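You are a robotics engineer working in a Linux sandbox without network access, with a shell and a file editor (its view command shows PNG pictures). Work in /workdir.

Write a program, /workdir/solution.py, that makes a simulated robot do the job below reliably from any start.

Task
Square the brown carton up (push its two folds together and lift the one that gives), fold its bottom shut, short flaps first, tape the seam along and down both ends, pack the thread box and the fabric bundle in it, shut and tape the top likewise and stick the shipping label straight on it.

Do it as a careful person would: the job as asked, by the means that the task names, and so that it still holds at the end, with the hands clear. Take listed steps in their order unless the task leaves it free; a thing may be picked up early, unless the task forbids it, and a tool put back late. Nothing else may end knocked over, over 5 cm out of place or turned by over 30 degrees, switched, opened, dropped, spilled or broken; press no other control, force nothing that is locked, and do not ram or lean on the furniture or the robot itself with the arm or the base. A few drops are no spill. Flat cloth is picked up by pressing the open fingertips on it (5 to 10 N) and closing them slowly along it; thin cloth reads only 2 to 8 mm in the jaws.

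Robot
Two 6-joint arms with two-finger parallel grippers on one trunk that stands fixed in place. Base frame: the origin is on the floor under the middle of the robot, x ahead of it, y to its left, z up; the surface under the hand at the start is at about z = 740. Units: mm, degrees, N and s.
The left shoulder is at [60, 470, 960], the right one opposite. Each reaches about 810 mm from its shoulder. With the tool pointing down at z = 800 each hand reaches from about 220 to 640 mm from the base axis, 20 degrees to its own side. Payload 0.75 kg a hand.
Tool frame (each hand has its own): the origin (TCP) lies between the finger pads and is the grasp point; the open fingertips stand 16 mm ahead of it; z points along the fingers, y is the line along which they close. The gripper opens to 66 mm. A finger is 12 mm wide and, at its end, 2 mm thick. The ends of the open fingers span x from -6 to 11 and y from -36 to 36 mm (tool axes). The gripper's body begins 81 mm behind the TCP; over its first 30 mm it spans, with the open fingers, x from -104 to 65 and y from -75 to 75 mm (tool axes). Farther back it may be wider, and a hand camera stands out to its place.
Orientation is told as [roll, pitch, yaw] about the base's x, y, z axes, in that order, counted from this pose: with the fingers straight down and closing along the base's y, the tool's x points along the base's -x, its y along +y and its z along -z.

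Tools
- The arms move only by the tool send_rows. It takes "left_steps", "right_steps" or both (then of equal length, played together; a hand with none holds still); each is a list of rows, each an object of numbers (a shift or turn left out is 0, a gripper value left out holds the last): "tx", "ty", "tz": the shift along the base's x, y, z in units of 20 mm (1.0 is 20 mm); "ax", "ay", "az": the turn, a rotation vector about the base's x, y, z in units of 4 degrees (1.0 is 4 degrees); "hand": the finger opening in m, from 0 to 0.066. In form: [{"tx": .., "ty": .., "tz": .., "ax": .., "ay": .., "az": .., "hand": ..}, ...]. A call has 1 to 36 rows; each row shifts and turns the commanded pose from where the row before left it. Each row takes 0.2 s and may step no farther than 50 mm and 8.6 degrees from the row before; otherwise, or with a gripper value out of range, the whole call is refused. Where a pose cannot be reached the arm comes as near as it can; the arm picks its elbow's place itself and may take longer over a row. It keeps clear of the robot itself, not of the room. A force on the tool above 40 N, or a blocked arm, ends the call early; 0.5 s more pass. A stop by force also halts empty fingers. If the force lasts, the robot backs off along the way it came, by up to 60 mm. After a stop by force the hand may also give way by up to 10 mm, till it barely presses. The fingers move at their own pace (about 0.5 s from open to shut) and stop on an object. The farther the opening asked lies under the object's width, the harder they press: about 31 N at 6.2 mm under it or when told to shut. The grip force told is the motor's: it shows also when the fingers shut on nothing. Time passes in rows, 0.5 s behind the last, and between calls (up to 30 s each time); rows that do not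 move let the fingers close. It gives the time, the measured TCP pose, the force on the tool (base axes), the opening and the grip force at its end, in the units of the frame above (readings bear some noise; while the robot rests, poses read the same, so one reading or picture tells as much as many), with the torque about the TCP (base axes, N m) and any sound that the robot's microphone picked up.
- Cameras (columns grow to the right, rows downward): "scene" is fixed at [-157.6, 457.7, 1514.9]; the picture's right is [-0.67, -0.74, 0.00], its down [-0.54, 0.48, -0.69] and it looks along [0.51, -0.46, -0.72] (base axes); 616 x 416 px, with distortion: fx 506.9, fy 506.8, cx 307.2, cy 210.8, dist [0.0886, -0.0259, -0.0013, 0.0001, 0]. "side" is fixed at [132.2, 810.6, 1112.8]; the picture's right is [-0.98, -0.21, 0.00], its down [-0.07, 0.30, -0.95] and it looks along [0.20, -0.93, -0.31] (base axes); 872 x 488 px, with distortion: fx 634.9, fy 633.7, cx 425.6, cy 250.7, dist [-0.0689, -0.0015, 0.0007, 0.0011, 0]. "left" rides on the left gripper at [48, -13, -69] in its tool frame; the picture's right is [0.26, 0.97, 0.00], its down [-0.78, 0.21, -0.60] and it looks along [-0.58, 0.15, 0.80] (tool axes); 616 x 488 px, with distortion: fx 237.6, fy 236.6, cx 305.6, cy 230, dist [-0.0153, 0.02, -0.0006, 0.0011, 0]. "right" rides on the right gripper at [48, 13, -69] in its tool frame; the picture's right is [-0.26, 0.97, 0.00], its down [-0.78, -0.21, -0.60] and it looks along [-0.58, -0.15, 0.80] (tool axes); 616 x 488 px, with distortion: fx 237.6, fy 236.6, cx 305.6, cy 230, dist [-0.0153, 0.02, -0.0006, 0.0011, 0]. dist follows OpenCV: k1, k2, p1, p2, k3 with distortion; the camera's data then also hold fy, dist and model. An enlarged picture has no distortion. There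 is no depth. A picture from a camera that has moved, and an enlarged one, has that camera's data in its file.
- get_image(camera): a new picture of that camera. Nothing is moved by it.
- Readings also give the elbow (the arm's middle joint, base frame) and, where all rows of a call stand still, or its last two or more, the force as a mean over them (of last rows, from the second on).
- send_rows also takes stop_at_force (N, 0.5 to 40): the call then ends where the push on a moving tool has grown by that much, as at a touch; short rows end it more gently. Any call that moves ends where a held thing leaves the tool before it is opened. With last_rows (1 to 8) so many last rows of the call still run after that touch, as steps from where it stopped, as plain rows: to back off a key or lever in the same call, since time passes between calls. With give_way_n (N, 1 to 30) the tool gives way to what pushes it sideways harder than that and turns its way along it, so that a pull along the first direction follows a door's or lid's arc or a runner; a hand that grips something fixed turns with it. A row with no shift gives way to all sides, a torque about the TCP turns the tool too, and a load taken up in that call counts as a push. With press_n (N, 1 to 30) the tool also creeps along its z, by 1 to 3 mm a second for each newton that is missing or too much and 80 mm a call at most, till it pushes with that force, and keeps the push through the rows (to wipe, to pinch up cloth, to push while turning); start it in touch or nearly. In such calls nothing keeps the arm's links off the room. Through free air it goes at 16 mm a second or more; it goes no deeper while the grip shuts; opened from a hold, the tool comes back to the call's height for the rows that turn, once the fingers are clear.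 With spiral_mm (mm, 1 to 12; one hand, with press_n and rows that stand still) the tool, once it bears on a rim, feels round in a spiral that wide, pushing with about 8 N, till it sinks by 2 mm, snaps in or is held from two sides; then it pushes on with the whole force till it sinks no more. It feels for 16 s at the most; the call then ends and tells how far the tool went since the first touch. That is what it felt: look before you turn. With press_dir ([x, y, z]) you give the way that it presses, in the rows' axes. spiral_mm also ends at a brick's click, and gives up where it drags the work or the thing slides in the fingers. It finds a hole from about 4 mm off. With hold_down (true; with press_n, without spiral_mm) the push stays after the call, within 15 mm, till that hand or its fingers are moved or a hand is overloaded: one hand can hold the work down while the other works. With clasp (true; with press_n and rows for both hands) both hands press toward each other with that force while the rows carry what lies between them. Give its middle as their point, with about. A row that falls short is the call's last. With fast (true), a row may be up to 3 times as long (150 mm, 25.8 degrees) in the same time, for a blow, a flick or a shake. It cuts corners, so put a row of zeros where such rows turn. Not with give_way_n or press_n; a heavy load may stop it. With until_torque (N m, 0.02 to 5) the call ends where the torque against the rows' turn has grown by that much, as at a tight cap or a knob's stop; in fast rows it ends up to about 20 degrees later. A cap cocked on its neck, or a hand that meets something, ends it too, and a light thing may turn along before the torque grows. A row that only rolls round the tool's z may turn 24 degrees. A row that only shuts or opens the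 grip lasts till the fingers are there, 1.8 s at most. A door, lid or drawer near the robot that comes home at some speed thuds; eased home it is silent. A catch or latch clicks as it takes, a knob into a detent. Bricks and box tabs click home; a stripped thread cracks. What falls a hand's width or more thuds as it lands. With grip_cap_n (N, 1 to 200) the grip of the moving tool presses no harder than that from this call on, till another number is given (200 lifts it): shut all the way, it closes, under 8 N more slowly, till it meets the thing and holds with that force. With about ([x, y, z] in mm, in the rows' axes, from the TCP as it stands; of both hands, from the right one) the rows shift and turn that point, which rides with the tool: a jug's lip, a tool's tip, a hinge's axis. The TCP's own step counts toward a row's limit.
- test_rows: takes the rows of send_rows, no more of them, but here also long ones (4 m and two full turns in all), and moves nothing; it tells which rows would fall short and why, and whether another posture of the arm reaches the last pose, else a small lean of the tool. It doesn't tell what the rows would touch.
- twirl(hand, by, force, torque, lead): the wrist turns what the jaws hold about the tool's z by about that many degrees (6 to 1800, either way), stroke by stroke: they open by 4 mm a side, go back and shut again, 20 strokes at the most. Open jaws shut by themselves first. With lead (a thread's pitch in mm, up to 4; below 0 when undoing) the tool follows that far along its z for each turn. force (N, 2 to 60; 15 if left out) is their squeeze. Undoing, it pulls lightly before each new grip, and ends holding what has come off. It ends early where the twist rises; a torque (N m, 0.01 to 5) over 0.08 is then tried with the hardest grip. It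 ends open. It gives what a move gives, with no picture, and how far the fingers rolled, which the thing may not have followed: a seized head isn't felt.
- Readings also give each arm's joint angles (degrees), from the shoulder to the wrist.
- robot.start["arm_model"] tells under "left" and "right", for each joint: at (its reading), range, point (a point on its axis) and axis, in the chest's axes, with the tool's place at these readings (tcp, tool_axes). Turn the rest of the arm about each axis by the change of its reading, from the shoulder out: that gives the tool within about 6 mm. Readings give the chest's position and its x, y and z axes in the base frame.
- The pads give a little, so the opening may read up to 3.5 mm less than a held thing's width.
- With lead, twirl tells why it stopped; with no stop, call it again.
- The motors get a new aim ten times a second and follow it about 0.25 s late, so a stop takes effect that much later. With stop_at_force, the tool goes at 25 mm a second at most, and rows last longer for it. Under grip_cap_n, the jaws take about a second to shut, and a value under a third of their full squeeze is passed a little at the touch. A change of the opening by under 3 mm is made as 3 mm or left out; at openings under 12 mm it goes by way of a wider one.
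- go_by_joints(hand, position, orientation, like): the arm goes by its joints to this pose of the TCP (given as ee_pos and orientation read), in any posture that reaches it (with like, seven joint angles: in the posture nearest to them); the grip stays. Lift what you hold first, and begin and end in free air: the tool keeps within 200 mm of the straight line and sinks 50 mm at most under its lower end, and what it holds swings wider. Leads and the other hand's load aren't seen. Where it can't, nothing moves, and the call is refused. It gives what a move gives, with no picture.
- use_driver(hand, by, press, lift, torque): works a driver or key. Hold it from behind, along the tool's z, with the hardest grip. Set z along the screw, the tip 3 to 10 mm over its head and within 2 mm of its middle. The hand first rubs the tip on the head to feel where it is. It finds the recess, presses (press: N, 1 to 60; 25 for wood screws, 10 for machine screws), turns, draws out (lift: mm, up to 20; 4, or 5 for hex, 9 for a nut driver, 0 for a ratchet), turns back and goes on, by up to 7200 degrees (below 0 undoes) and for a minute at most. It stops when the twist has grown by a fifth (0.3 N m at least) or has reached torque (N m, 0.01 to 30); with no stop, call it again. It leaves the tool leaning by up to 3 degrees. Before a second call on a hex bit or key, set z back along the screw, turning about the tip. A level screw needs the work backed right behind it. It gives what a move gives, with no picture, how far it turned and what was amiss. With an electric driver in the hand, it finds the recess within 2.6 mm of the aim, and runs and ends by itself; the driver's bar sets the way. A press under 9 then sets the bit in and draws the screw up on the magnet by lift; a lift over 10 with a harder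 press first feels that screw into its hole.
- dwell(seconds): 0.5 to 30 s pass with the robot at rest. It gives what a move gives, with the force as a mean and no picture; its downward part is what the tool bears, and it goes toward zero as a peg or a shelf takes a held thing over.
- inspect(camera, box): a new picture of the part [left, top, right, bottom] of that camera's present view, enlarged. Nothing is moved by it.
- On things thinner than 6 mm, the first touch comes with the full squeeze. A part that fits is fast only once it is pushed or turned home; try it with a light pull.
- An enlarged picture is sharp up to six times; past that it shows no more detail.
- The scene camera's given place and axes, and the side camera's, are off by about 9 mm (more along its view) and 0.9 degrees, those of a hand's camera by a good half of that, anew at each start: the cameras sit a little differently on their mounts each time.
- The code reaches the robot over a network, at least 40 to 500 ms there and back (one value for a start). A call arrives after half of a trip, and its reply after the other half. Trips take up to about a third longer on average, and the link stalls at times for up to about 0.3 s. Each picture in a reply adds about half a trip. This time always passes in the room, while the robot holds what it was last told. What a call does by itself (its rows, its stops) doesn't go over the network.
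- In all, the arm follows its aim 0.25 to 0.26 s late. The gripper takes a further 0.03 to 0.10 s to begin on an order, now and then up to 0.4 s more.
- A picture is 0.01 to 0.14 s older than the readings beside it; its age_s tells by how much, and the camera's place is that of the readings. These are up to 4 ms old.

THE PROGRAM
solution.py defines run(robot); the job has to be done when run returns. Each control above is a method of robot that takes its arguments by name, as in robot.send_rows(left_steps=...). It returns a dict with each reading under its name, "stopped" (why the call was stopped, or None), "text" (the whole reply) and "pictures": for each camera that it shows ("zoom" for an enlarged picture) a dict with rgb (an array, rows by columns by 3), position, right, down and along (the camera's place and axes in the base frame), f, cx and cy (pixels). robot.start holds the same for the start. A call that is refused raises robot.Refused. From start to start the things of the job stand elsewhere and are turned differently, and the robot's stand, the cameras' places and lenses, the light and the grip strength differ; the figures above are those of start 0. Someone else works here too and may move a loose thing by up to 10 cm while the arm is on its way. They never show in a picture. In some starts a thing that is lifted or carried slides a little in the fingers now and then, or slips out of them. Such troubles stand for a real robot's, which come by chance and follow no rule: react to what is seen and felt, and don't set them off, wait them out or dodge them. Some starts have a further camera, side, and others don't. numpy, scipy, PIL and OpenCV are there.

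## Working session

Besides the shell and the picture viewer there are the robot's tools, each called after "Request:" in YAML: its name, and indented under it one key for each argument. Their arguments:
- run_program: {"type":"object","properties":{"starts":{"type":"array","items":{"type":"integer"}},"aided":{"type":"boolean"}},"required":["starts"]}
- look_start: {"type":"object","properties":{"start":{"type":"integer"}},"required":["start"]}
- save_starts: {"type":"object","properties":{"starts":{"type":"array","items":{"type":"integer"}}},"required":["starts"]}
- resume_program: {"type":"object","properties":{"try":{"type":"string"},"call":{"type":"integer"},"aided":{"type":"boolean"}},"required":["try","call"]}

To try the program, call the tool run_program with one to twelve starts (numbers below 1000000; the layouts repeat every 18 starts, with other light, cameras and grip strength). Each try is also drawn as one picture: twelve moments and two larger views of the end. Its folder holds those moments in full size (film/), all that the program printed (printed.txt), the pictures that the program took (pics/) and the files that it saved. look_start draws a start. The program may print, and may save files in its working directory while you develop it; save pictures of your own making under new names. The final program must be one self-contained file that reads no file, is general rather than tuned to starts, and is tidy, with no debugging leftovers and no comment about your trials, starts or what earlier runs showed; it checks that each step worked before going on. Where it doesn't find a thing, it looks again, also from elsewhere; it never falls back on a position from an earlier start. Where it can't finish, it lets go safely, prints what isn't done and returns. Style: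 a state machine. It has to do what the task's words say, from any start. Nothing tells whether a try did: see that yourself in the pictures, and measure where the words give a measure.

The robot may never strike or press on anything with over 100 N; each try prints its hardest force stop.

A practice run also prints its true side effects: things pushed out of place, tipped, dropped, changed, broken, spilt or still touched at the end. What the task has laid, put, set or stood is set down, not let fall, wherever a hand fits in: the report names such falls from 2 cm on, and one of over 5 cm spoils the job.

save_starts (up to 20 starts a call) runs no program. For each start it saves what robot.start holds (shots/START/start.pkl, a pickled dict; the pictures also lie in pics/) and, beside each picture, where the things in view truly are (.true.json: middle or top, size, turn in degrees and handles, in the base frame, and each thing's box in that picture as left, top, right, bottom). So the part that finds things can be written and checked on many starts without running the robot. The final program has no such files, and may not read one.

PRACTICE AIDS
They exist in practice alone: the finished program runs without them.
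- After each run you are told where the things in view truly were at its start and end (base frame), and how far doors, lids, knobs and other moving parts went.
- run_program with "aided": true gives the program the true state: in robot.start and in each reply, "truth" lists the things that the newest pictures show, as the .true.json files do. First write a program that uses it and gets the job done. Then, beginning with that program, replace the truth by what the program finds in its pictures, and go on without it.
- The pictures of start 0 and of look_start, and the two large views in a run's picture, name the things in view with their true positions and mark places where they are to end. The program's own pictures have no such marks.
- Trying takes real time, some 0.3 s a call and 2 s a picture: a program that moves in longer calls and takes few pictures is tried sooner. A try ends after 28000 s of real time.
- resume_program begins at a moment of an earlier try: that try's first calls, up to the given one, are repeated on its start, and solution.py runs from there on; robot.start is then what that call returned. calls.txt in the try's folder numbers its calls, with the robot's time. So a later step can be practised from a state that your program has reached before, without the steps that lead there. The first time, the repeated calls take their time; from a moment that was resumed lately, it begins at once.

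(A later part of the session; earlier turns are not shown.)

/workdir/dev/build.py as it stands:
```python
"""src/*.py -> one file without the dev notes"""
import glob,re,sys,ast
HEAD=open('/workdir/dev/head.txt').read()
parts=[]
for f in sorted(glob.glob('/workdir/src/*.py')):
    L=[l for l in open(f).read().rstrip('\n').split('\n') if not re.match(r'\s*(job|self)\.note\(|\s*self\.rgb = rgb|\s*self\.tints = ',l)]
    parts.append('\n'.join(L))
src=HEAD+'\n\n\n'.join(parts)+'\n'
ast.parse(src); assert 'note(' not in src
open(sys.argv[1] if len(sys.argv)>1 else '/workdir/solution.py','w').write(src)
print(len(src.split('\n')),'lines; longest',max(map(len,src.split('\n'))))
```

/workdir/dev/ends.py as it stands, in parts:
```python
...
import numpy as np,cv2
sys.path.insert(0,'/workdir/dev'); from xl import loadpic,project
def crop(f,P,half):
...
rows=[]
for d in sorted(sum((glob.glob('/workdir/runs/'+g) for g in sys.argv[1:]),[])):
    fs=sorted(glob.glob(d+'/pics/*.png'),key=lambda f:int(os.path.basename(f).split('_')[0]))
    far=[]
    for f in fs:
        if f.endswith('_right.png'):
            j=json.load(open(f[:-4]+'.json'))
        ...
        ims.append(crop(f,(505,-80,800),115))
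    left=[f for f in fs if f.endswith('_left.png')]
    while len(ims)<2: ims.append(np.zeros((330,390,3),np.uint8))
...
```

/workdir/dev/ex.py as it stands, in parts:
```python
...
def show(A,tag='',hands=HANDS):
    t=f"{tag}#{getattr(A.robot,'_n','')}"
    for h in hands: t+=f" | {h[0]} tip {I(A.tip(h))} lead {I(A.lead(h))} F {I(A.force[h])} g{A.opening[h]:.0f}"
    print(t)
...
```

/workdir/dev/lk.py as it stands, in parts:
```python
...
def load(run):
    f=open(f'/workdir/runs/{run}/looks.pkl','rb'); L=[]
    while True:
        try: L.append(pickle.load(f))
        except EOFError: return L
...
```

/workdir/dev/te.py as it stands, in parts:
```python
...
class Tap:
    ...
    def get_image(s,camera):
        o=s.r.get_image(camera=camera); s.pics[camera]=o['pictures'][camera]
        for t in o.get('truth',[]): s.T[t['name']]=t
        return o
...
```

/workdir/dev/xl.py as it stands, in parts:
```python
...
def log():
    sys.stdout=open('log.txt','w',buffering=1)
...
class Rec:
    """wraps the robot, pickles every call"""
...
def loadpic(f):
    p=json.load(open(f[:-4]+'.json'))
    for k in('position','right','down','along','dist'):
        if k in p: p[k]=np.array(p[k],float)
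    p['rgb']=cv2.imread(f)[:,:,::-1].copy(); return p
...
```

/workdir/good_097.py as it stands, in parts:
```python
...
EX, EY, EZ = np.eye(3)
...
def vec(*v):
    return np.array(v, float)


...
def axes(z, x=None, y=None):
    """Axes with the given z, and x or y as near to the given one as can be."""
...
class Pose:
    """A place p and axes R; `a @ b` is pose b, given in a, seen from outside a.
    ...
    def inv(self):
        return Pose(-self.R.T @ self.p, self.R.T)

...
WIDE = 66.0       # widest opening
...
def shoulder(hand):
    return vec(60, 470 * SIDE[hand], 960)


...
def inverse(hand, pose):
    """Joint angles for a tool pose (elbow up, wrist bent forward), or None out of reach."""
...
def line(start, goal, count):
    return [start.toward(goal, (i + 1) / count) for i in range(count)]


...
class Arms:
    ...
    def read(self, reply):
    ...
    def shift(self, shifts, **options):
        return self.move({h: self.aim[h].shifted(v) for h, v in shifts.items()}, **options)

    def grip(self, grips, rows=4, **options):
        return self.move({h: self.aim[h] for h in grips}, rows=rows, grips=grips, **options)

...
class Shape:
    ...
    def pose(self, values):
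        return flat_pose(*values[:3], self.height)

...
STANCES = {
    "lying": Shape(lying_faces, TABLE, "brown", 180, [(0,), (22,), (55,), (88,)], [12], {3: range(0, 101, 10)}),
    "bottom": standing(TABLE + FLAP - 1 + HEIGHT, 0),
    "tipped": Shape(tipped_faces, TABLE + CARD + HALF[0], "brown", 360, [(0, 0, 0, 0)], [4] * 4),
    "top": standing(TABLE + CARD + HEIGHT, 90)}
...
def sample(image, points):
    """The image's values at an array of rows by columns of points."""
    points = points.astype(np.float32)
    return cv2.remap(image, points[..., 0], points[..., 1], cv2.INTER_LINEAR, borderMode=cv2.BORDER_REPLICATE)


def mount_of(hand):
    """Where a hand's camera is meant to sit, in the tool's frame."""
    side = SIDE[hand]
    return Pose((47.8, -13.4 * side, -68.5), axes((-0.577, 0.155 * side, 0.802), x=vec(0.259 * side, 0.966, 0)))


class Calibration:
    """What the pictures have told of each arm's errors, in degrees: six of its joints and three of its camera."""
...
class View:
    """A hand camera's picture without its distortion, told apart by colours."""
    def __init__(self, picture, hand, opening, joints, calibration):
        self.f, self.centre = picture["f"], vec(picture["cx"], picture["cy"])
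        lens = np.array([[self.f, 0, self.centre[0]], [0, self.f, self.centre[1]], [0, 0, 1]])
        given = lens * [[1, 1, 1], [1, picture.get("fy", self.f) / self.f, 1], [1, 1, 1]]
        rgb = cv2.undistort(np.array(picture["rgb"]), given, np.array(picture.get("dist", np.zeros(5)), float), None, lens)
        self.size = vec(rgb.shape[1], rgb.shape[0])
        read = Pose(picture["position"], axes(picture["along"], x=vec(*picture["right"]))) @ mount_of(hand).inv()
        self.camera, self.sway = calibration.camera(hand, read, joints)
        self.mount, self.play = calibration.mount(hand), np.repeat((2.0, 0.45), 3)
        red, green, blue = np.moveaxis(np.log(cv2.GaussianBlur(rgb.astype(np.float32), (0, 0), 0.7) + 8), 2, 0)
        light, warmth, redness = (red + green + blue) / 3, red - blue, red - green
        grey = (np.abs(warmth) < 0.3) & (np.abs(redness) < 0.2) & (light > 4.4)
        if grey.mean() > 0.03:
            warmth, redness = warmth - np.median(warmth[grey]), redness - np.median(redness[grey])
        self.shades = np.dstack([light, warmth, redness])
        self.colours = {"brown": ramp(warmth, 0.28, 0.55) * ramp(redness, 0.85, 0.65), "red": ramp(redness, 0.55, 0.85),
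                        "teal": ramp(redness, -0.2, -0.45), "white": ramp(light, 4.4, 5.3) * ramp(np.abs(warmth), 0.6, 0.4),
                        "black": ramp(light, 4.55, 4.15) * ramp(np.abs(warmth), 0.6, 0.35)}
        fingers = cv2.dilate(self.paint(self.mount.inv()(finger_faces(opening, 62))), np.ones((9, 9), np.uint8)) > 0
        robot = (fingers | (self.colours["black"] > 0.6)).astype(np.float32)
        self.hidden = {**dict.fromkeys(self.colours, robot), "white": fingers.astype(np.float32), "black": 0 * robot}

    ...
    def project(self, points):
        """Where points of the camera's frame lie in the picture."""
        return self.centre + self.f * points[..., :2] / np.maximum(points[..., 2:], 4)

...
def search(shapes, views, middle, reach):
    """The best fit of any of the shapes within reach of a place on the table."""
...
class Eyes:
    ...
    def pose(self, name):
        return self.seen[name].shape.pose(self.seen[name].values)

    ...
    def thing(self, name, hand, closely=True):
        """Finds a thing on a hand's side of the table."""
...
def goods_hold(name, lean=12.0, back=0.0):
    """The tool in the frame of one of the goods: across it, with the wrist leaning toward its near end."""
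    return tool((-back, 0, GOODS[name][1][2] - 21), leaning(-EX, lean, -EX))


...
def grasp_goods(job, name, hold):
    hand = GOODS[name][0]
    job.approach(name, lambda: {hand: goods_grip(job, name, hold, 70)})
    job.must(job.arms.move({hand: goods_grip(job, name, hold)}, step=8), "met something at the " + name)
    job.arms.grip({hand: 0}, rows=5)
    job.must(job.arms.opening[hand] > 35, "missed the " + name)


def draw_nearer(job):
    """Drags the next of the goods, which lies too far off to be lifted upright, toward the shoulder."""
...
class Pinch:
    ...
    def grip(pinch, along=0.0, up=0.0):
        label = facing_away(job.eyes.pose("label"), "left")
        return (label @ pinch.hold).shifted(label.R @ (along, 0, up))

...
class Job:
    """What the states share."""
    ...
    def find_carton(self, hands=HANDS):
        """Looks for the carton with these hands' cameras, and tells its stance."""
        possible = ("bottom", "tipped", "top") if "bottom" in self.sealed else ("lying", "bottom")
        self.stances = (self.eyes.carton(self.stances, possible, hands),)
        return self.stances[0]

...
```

View /tmp/a.png

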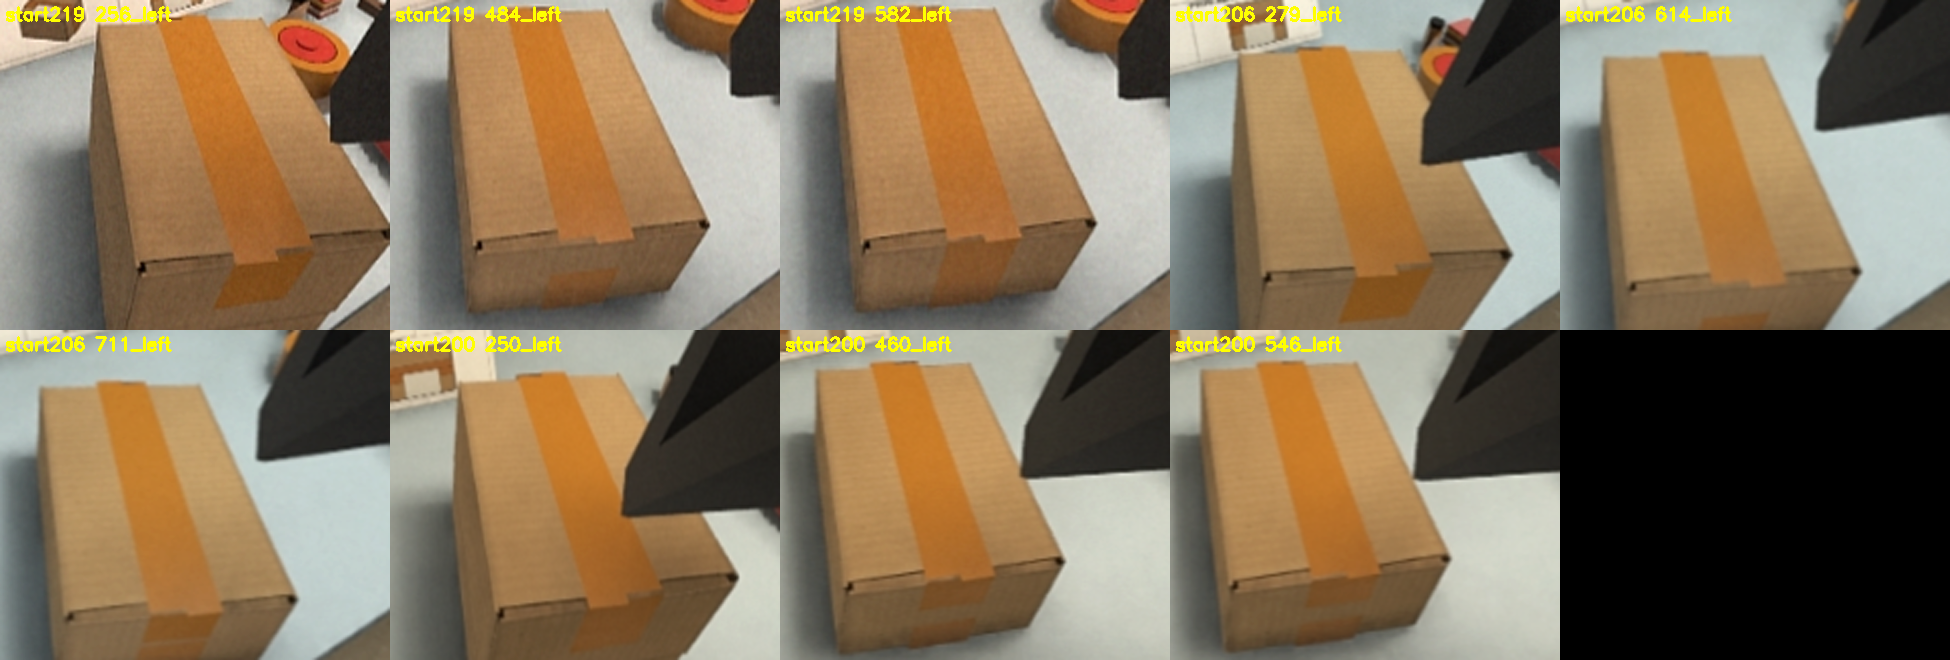

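```bash
cd /workdir && cat > dev/legs.py <<'EOF'
"""legs.py globs: both end walls of the finished carton, rectified (ticks every 10 mm from the top and the bottom)"""
import sys,glob,os,json
sys.path.insert(0,'/workdir/dev'); from xl import loadpic
exec(open('/workdir/good_097.py').read())
from multiprocessing import Pool
def wall(f,hand,end):
    p=loadpic(f); read=Pose(p['position'],axes(p['along'],x=vec(*p['right'])))@mount_of(hand).inv()
    v=View(p,hand,66,inverse(hand,read),Calibration()); S=copy(STANCES['top']); S.usual=[(90,90,90,90,90)]; S.ranges={}
    fit=search([S],[v],vec(425,-42,800),90); B=fit.cameras[0].inv()@S.pose(fit.values)
    ys,zs=np.meshgrid(np.arange(-50,50,0.5),np.arange(8,-110,-0.5)); P=np.dstack([0*ys+end*108.5,ys*end,zs])
    rgb=cv2.undistort(p['rgb'],np.array([[p['f'],0,p['cx']],[0,p['fy'],p['cy']],[0,0,1]]),p['dist'],None,np.array([[p['f'],0,p['cx']],[0,p['f'],p['cy']],[0,0,1]]))
    im=sample(rgb.astype(np.float32),v.project(B(P))); im=im*(150/np.median(im[30:200,:,0])); g=im.mean(2,keepdims=True)
    im=np.clip(g+1.5*(im-g),0,255).astype(np.uint8)
    for k in range(0,101,10): r=int((8-3.5+k)*2); cv2.line(im,(0,r),(22 if k%50==0 else 10,r),(255,255,255),1)
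    cv2.putText(im,f.split('/')[-3][9:]+(' far' if end>0 else ' near'),(60,14),0,0.5,(0,255,255),1); return im
def one(d):
    fs=sorted(glob.glob(d+'/pics/*.png'),key=lambda f:int(os.path.basename(f).split('_')[0]))
    J=lambda f: json.load(open(f[:-4]+'.json'))
    far=[f for f in fs if f.endswith('_right.png') and J(f)['along'][1]>0.6 and J(f)['position'][0]>480 and J(f)['position'][1]>-380 and 920<J(f)['position'][2]<1030]
    return np.hstack([wall([f for f in fs if f.endswith('_left.png')][-1],'left',-1),wall(far[-1],'right',1)])
D=sorted(sum((glob.glob('/workdir/runs/'+g) for g in sys.argv[1:]),[]))
ims=Pool(4).map(one,D); ims+=[0*ims[0]]*(-len(ims)%4)
cv2.imwrite('/tmp/a.png',np.vstack([np.hstack(ims[i:i+4]) for i in range(0,len(ims),4)])[:,:,::-1])
EOF
python3 dev/legs.py '093_start20[4-7]' '097_*' '098_*'
```

```text
(no output)
```

View /tmp/a.png

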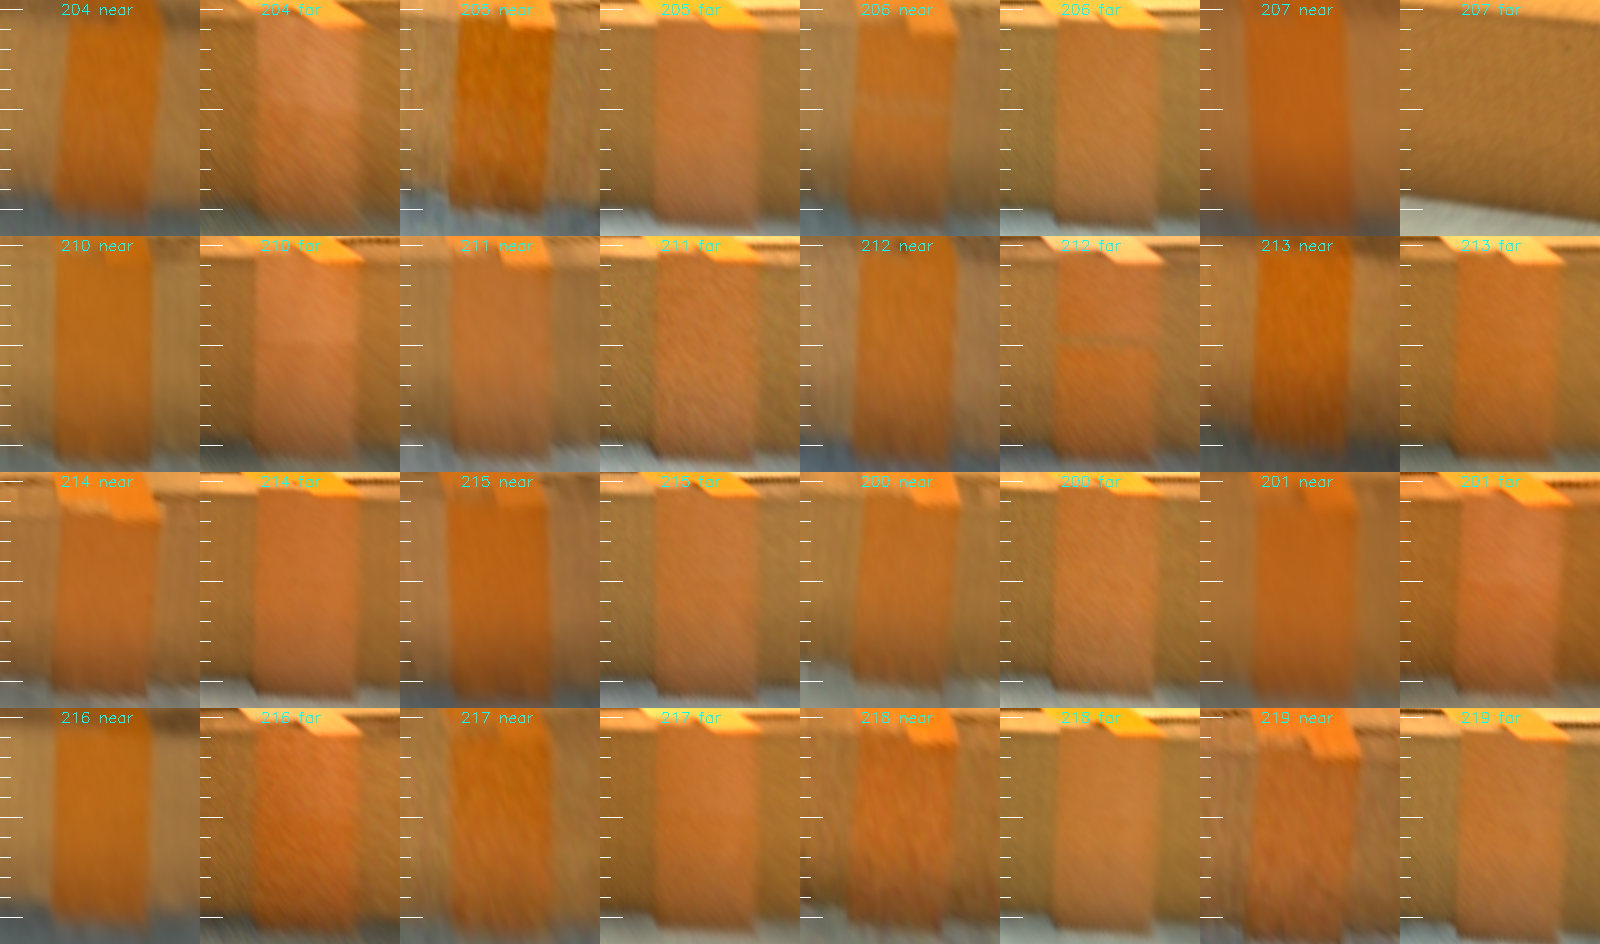

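```bash
cd /workdir; cat > solution.py <<'EOF'
exec(open('/workdir/dev/ex.py').read())
def run(robot):
    log(); robot=Rec(robot); job=Job(robot); arms=job.arms; name='fabric bundle'
    def where(tag):
        for t in robot.get_image(camera='right').get('truth',[])+robot.get_image(camera='scene').get('truth',[]):
            if t['name']==name: print(tag,t['centre'],t['yaw'],t['tilt']); return
    try:
        job.find_carton(); job.packed={'thread box'}
        job.eyes.thing(name,'right'); grasp_goods(job,name,goods_hold(name,28,30))
        arms.shift({'right':vec(738,-470,759)-job.eyes.pose(name).p*(1,1,0)-759*EZ+4*EZ},step=8); arms.grip({'right':WIDE}); arms.shift({'right':vec(-30,0,80)})
        job.find_carton(); where('pushed')
        for _ in range(3):
            if np.linalg.norm((job.eyes.thing(name,'right').p-shoulder('right'))[:2])<=615: break
            draw_nearer(job); where('drawn')
        grasp_goods(job,name,goods_hold(name)); print(arms.shift({'right':80*EZ},step=14)); where('lifted'); show(arms)
        arms.shift({'right':-78*EZ},step=14); arms.grip({'right':WIDE}); arms.shift({'right':80*EZ})
    except Exception: print(traceback.format_exc()[-900:])
EOF
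```

```text
(no output)
```

Request:
run_program:
  starts: [3]
  aided: true

```text
start 3: the program ran to its end; ended at 64 s after 43 calls; force stops 0; side effects: none; picture: runs/099_start3/film.png
truly, at the start (base frame, mm): brown carton middle [362.0, -12.0, 742.0], turned -86.0 degrees; thread box middle [416.0, 289.0, 762.0], turned -97.0 degrees; brown carton inside top [318.0, -15.0, 818.0], turned -86.0 degrees; fabric bundle middle [650.0, -484.0, 759.0], turned 5.0 degrees; shipping label middle [605.0, 284.0, 815.0], turned -114.0 degrees; brown carton back wall middle [372.0, -162.0, 751.0], turned to 178.0 degrees (shut 90.0, open 0.0); brown carton back bottom flap middle [283.0, -167.0, 751.0], turned to 0.0 degrees (shut 90.0, open 0.0); brown carton right bottom flap middle [289.0, -197.0, 744.0], turned to -0.0 degrees (shut 90.0, open 0.0); brown carton back top flap middle [460.0, -156.0, 751.0], turned to 0.0 degrees (shut 90.0, open 0.0); brown carton front bottom flap middle [273.0, -18.0, 742.0], turned to 0.0 degrees (shut 90.0, open 0.0); brown carton left wall middle [360.0, 18.0, 748.0], turned to 2.0 degrees (shut 90.0, open 0.0); brown carton right top flap middle [458.0, -186.0, 744.0], turned to -0.0 degrees (shut 90.0, open 0.0); brown carton left bottom flap middle [275.0, 13.0, 748.0], turned to 0.0 degrees (shut 90.0, open 0.0); brown carton front top flap middle [451.0, -6.0, 742.0], turned to 0.0 degrees (shut 90.0, open 0.0); brown carton left top flap middle [445.0, 23.0, 748.0], turned to 0.0 degrees (shut 90.0, open 0.0); red tape gun middle [473.0, -332.0, 769.0], turned -14.0 degrees
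truly, at the end (base frame, mm): brown carton middle [362.0, -12.0, 742.0], turned -86.0 degrees; thread box middle [416.0, 289.0, 762.0], turned -97.0 degrees; brown carton inside top [318.0, -15.0, 818.0], turned -86.0 degrees; fabric bundle middle [553.0, -463.0, 759.0], turned 5.0 degrees; shipping label middle [605.0, 284.0, 815.0], turned -114.0 degrees; red tape gun middle [472.0, -329.0, 769.0], turned -13.0 degrees; long border strip middle [465.0, -570.0, 750.0], turned -1.0 degrees; half-square tile middle [590.0, -700.0, 750.0], turned -85.0 degrees; short border strip middle [465.0, -630.0, 750.0], turned -1.0 degrees; half-square tile middle [510.0, -700.0, 750.0], turned -93.0 degrees; plain tile middle [590.0, -780.0, 750.0], turned -3.0 degrees; half-square tile middle [430.0, -700.0, 750.0], turned -5.0 degrees; plain tile middle [510.0, -780.0, 750.0], turned 5.0 degrees; leaflet middle [768.0, -150.0, 873.0], turned -88.0 degrees; brown carton right top flap middle [458.0, -186.0, 744.0], turned to -0.0 degrees (shut 90.0, open 0.0); brown carton back top flap middle [460.0, -156.0, 751.0], turned to 0.0 degrees (shut 90.0, open 0.0)
truly, parts that move: brown carton back wall turns from 90 (shut) to 0 (open) degrees: 178 at the start, 178 to 178 on the way, 178 at the end; brown carton back bottom flap turns from 90 (shut) to 0 (open) degrees: 0 at the start, 0 to 0 on the way, 0 at the end; brown carton right bottom flap turns from 90 (shut) to 0 (open) degrees: -0 at the start, -0 to -0 on the way, -0 at the end; brown carton back top flap turns from 90 (shut) to 0 (open) degrees: 0 at the start, 0 to 0 on the way, 0 at the end; brown carton front bottom flap turns from 90 (shut) to 0 (open) degrees: 0 at the start, 0 to 0 on the way, 0 at the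 end; brown carton left wall turns from 90 (shut) to 0 (open) degrees: 2 at the start, 2 to 2 on the way, 2 at the end; brown carton right top flap turns from 90 (shut) to 0 (open) degrees: -0 at the start, -0 to -0 on the way, -0 at the end; brown carton left bottom flap turns from 90 (shut) to 0 (open) degrees: 0 at the start, 0 to 0 on the way, 0 at the end
```

```bash
cd /workdir && cut -c1-150 runs/099_start3/log.txt; python3 dev/build.py
```

```text
   L0 lying 370 -13 2 2 f0.97/190 | T 362 -12 4 2
   (no find)
   L2 fabric 649 -496 2 f0.80/82 | T 650 -484 5
   L3 fabric 654 -490 4 f0.78/96 | T 650 -484 5
   L4 fabric 657 -486 4 f0.68/175 | T 650 -484 5
  approached#14 | l tip 275 101 1114 lead 1 0 2 F 3 -6 2 g66 | r tip 627 -487 827 lead 1 -1 0 F -12 0 3 g66
  gripped#16 | l tip 275 102 1115 lead 1 -1 2 F 3 -5 1 g66 | r tip 627 -486 756 lead 0 -2 1 F 4 0 6 g53
   L5 lying 365 -16 3 3 f0.97/193 | T 362 -12 4 2
pushed [732.0, -469.0, 759.0] 5.0 0
   L6 fabric 736 -476 4 f0.76/69 | T 732 -469 5
   L7 fabric 738 -473 4 f0.66/168 | T 732 -469 5
  approached#29 | l tip 278 103 1118 lead 2 -1 -1 F 1 -3 0 g66 | r tip 707 -474 827 lead 0 -1 0 F -18 0 2 g66
  gripped#31 | l tip 278 103 1118 lead 2 -1 -1 F 1 -3 0 g66 | r tip 707 -473 757 lead 1 -3 0 F 5 0 5 g53
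drawn [651.0, -469.0, 759.0] 5.0 0
   L8 fabric 652 -473 4 f0.86/128 | T 651 -469 5
   L9 fabric 652 -472 4 f0.85/163 | T 651 -469 5
  approached#41 | l tip 278 103 1119 lead 2 -1 -2 F 0 -1 0 g66 | r tip 653 -471 827 lead -1 -1 0 F 3 0 4 g66
  gripped#43 | l tip 278 103 1119 lead 2 -1 -2 F 1 -1 0 g66 | r tip 653 -471 756 lead -1 -1 1 F -2 0 3 g0
Traceback (most recent call last):
  File "solution.py", line 15, in run
    grasp_goods(job,name,goods_hold(name)); print(arms.shift({'right':80*EZ},step=14)); where('lifted'); show(arms)
    ~~~~~~~~~~~^^^^^^^^^^^^^^^^^^^^^^^^^^^
  File "/workdir/src/i_pack.py", line 116, in grasp_goods
    job.must(job.arms.opening[hand] > 35, "missed the " + name)
    ~~~~~~~~^^^^^^^^^^^^^^^^^^^^^^^^^^^^^^^^^^^^^^^^^^^^^^^^^^^
  File "/workdir/src/z_run.py", line 63, in must
    raise Trouble(otherwise)
<run_path>.Trouble: missed the fabric bundle

2071 lines; longest 125
```

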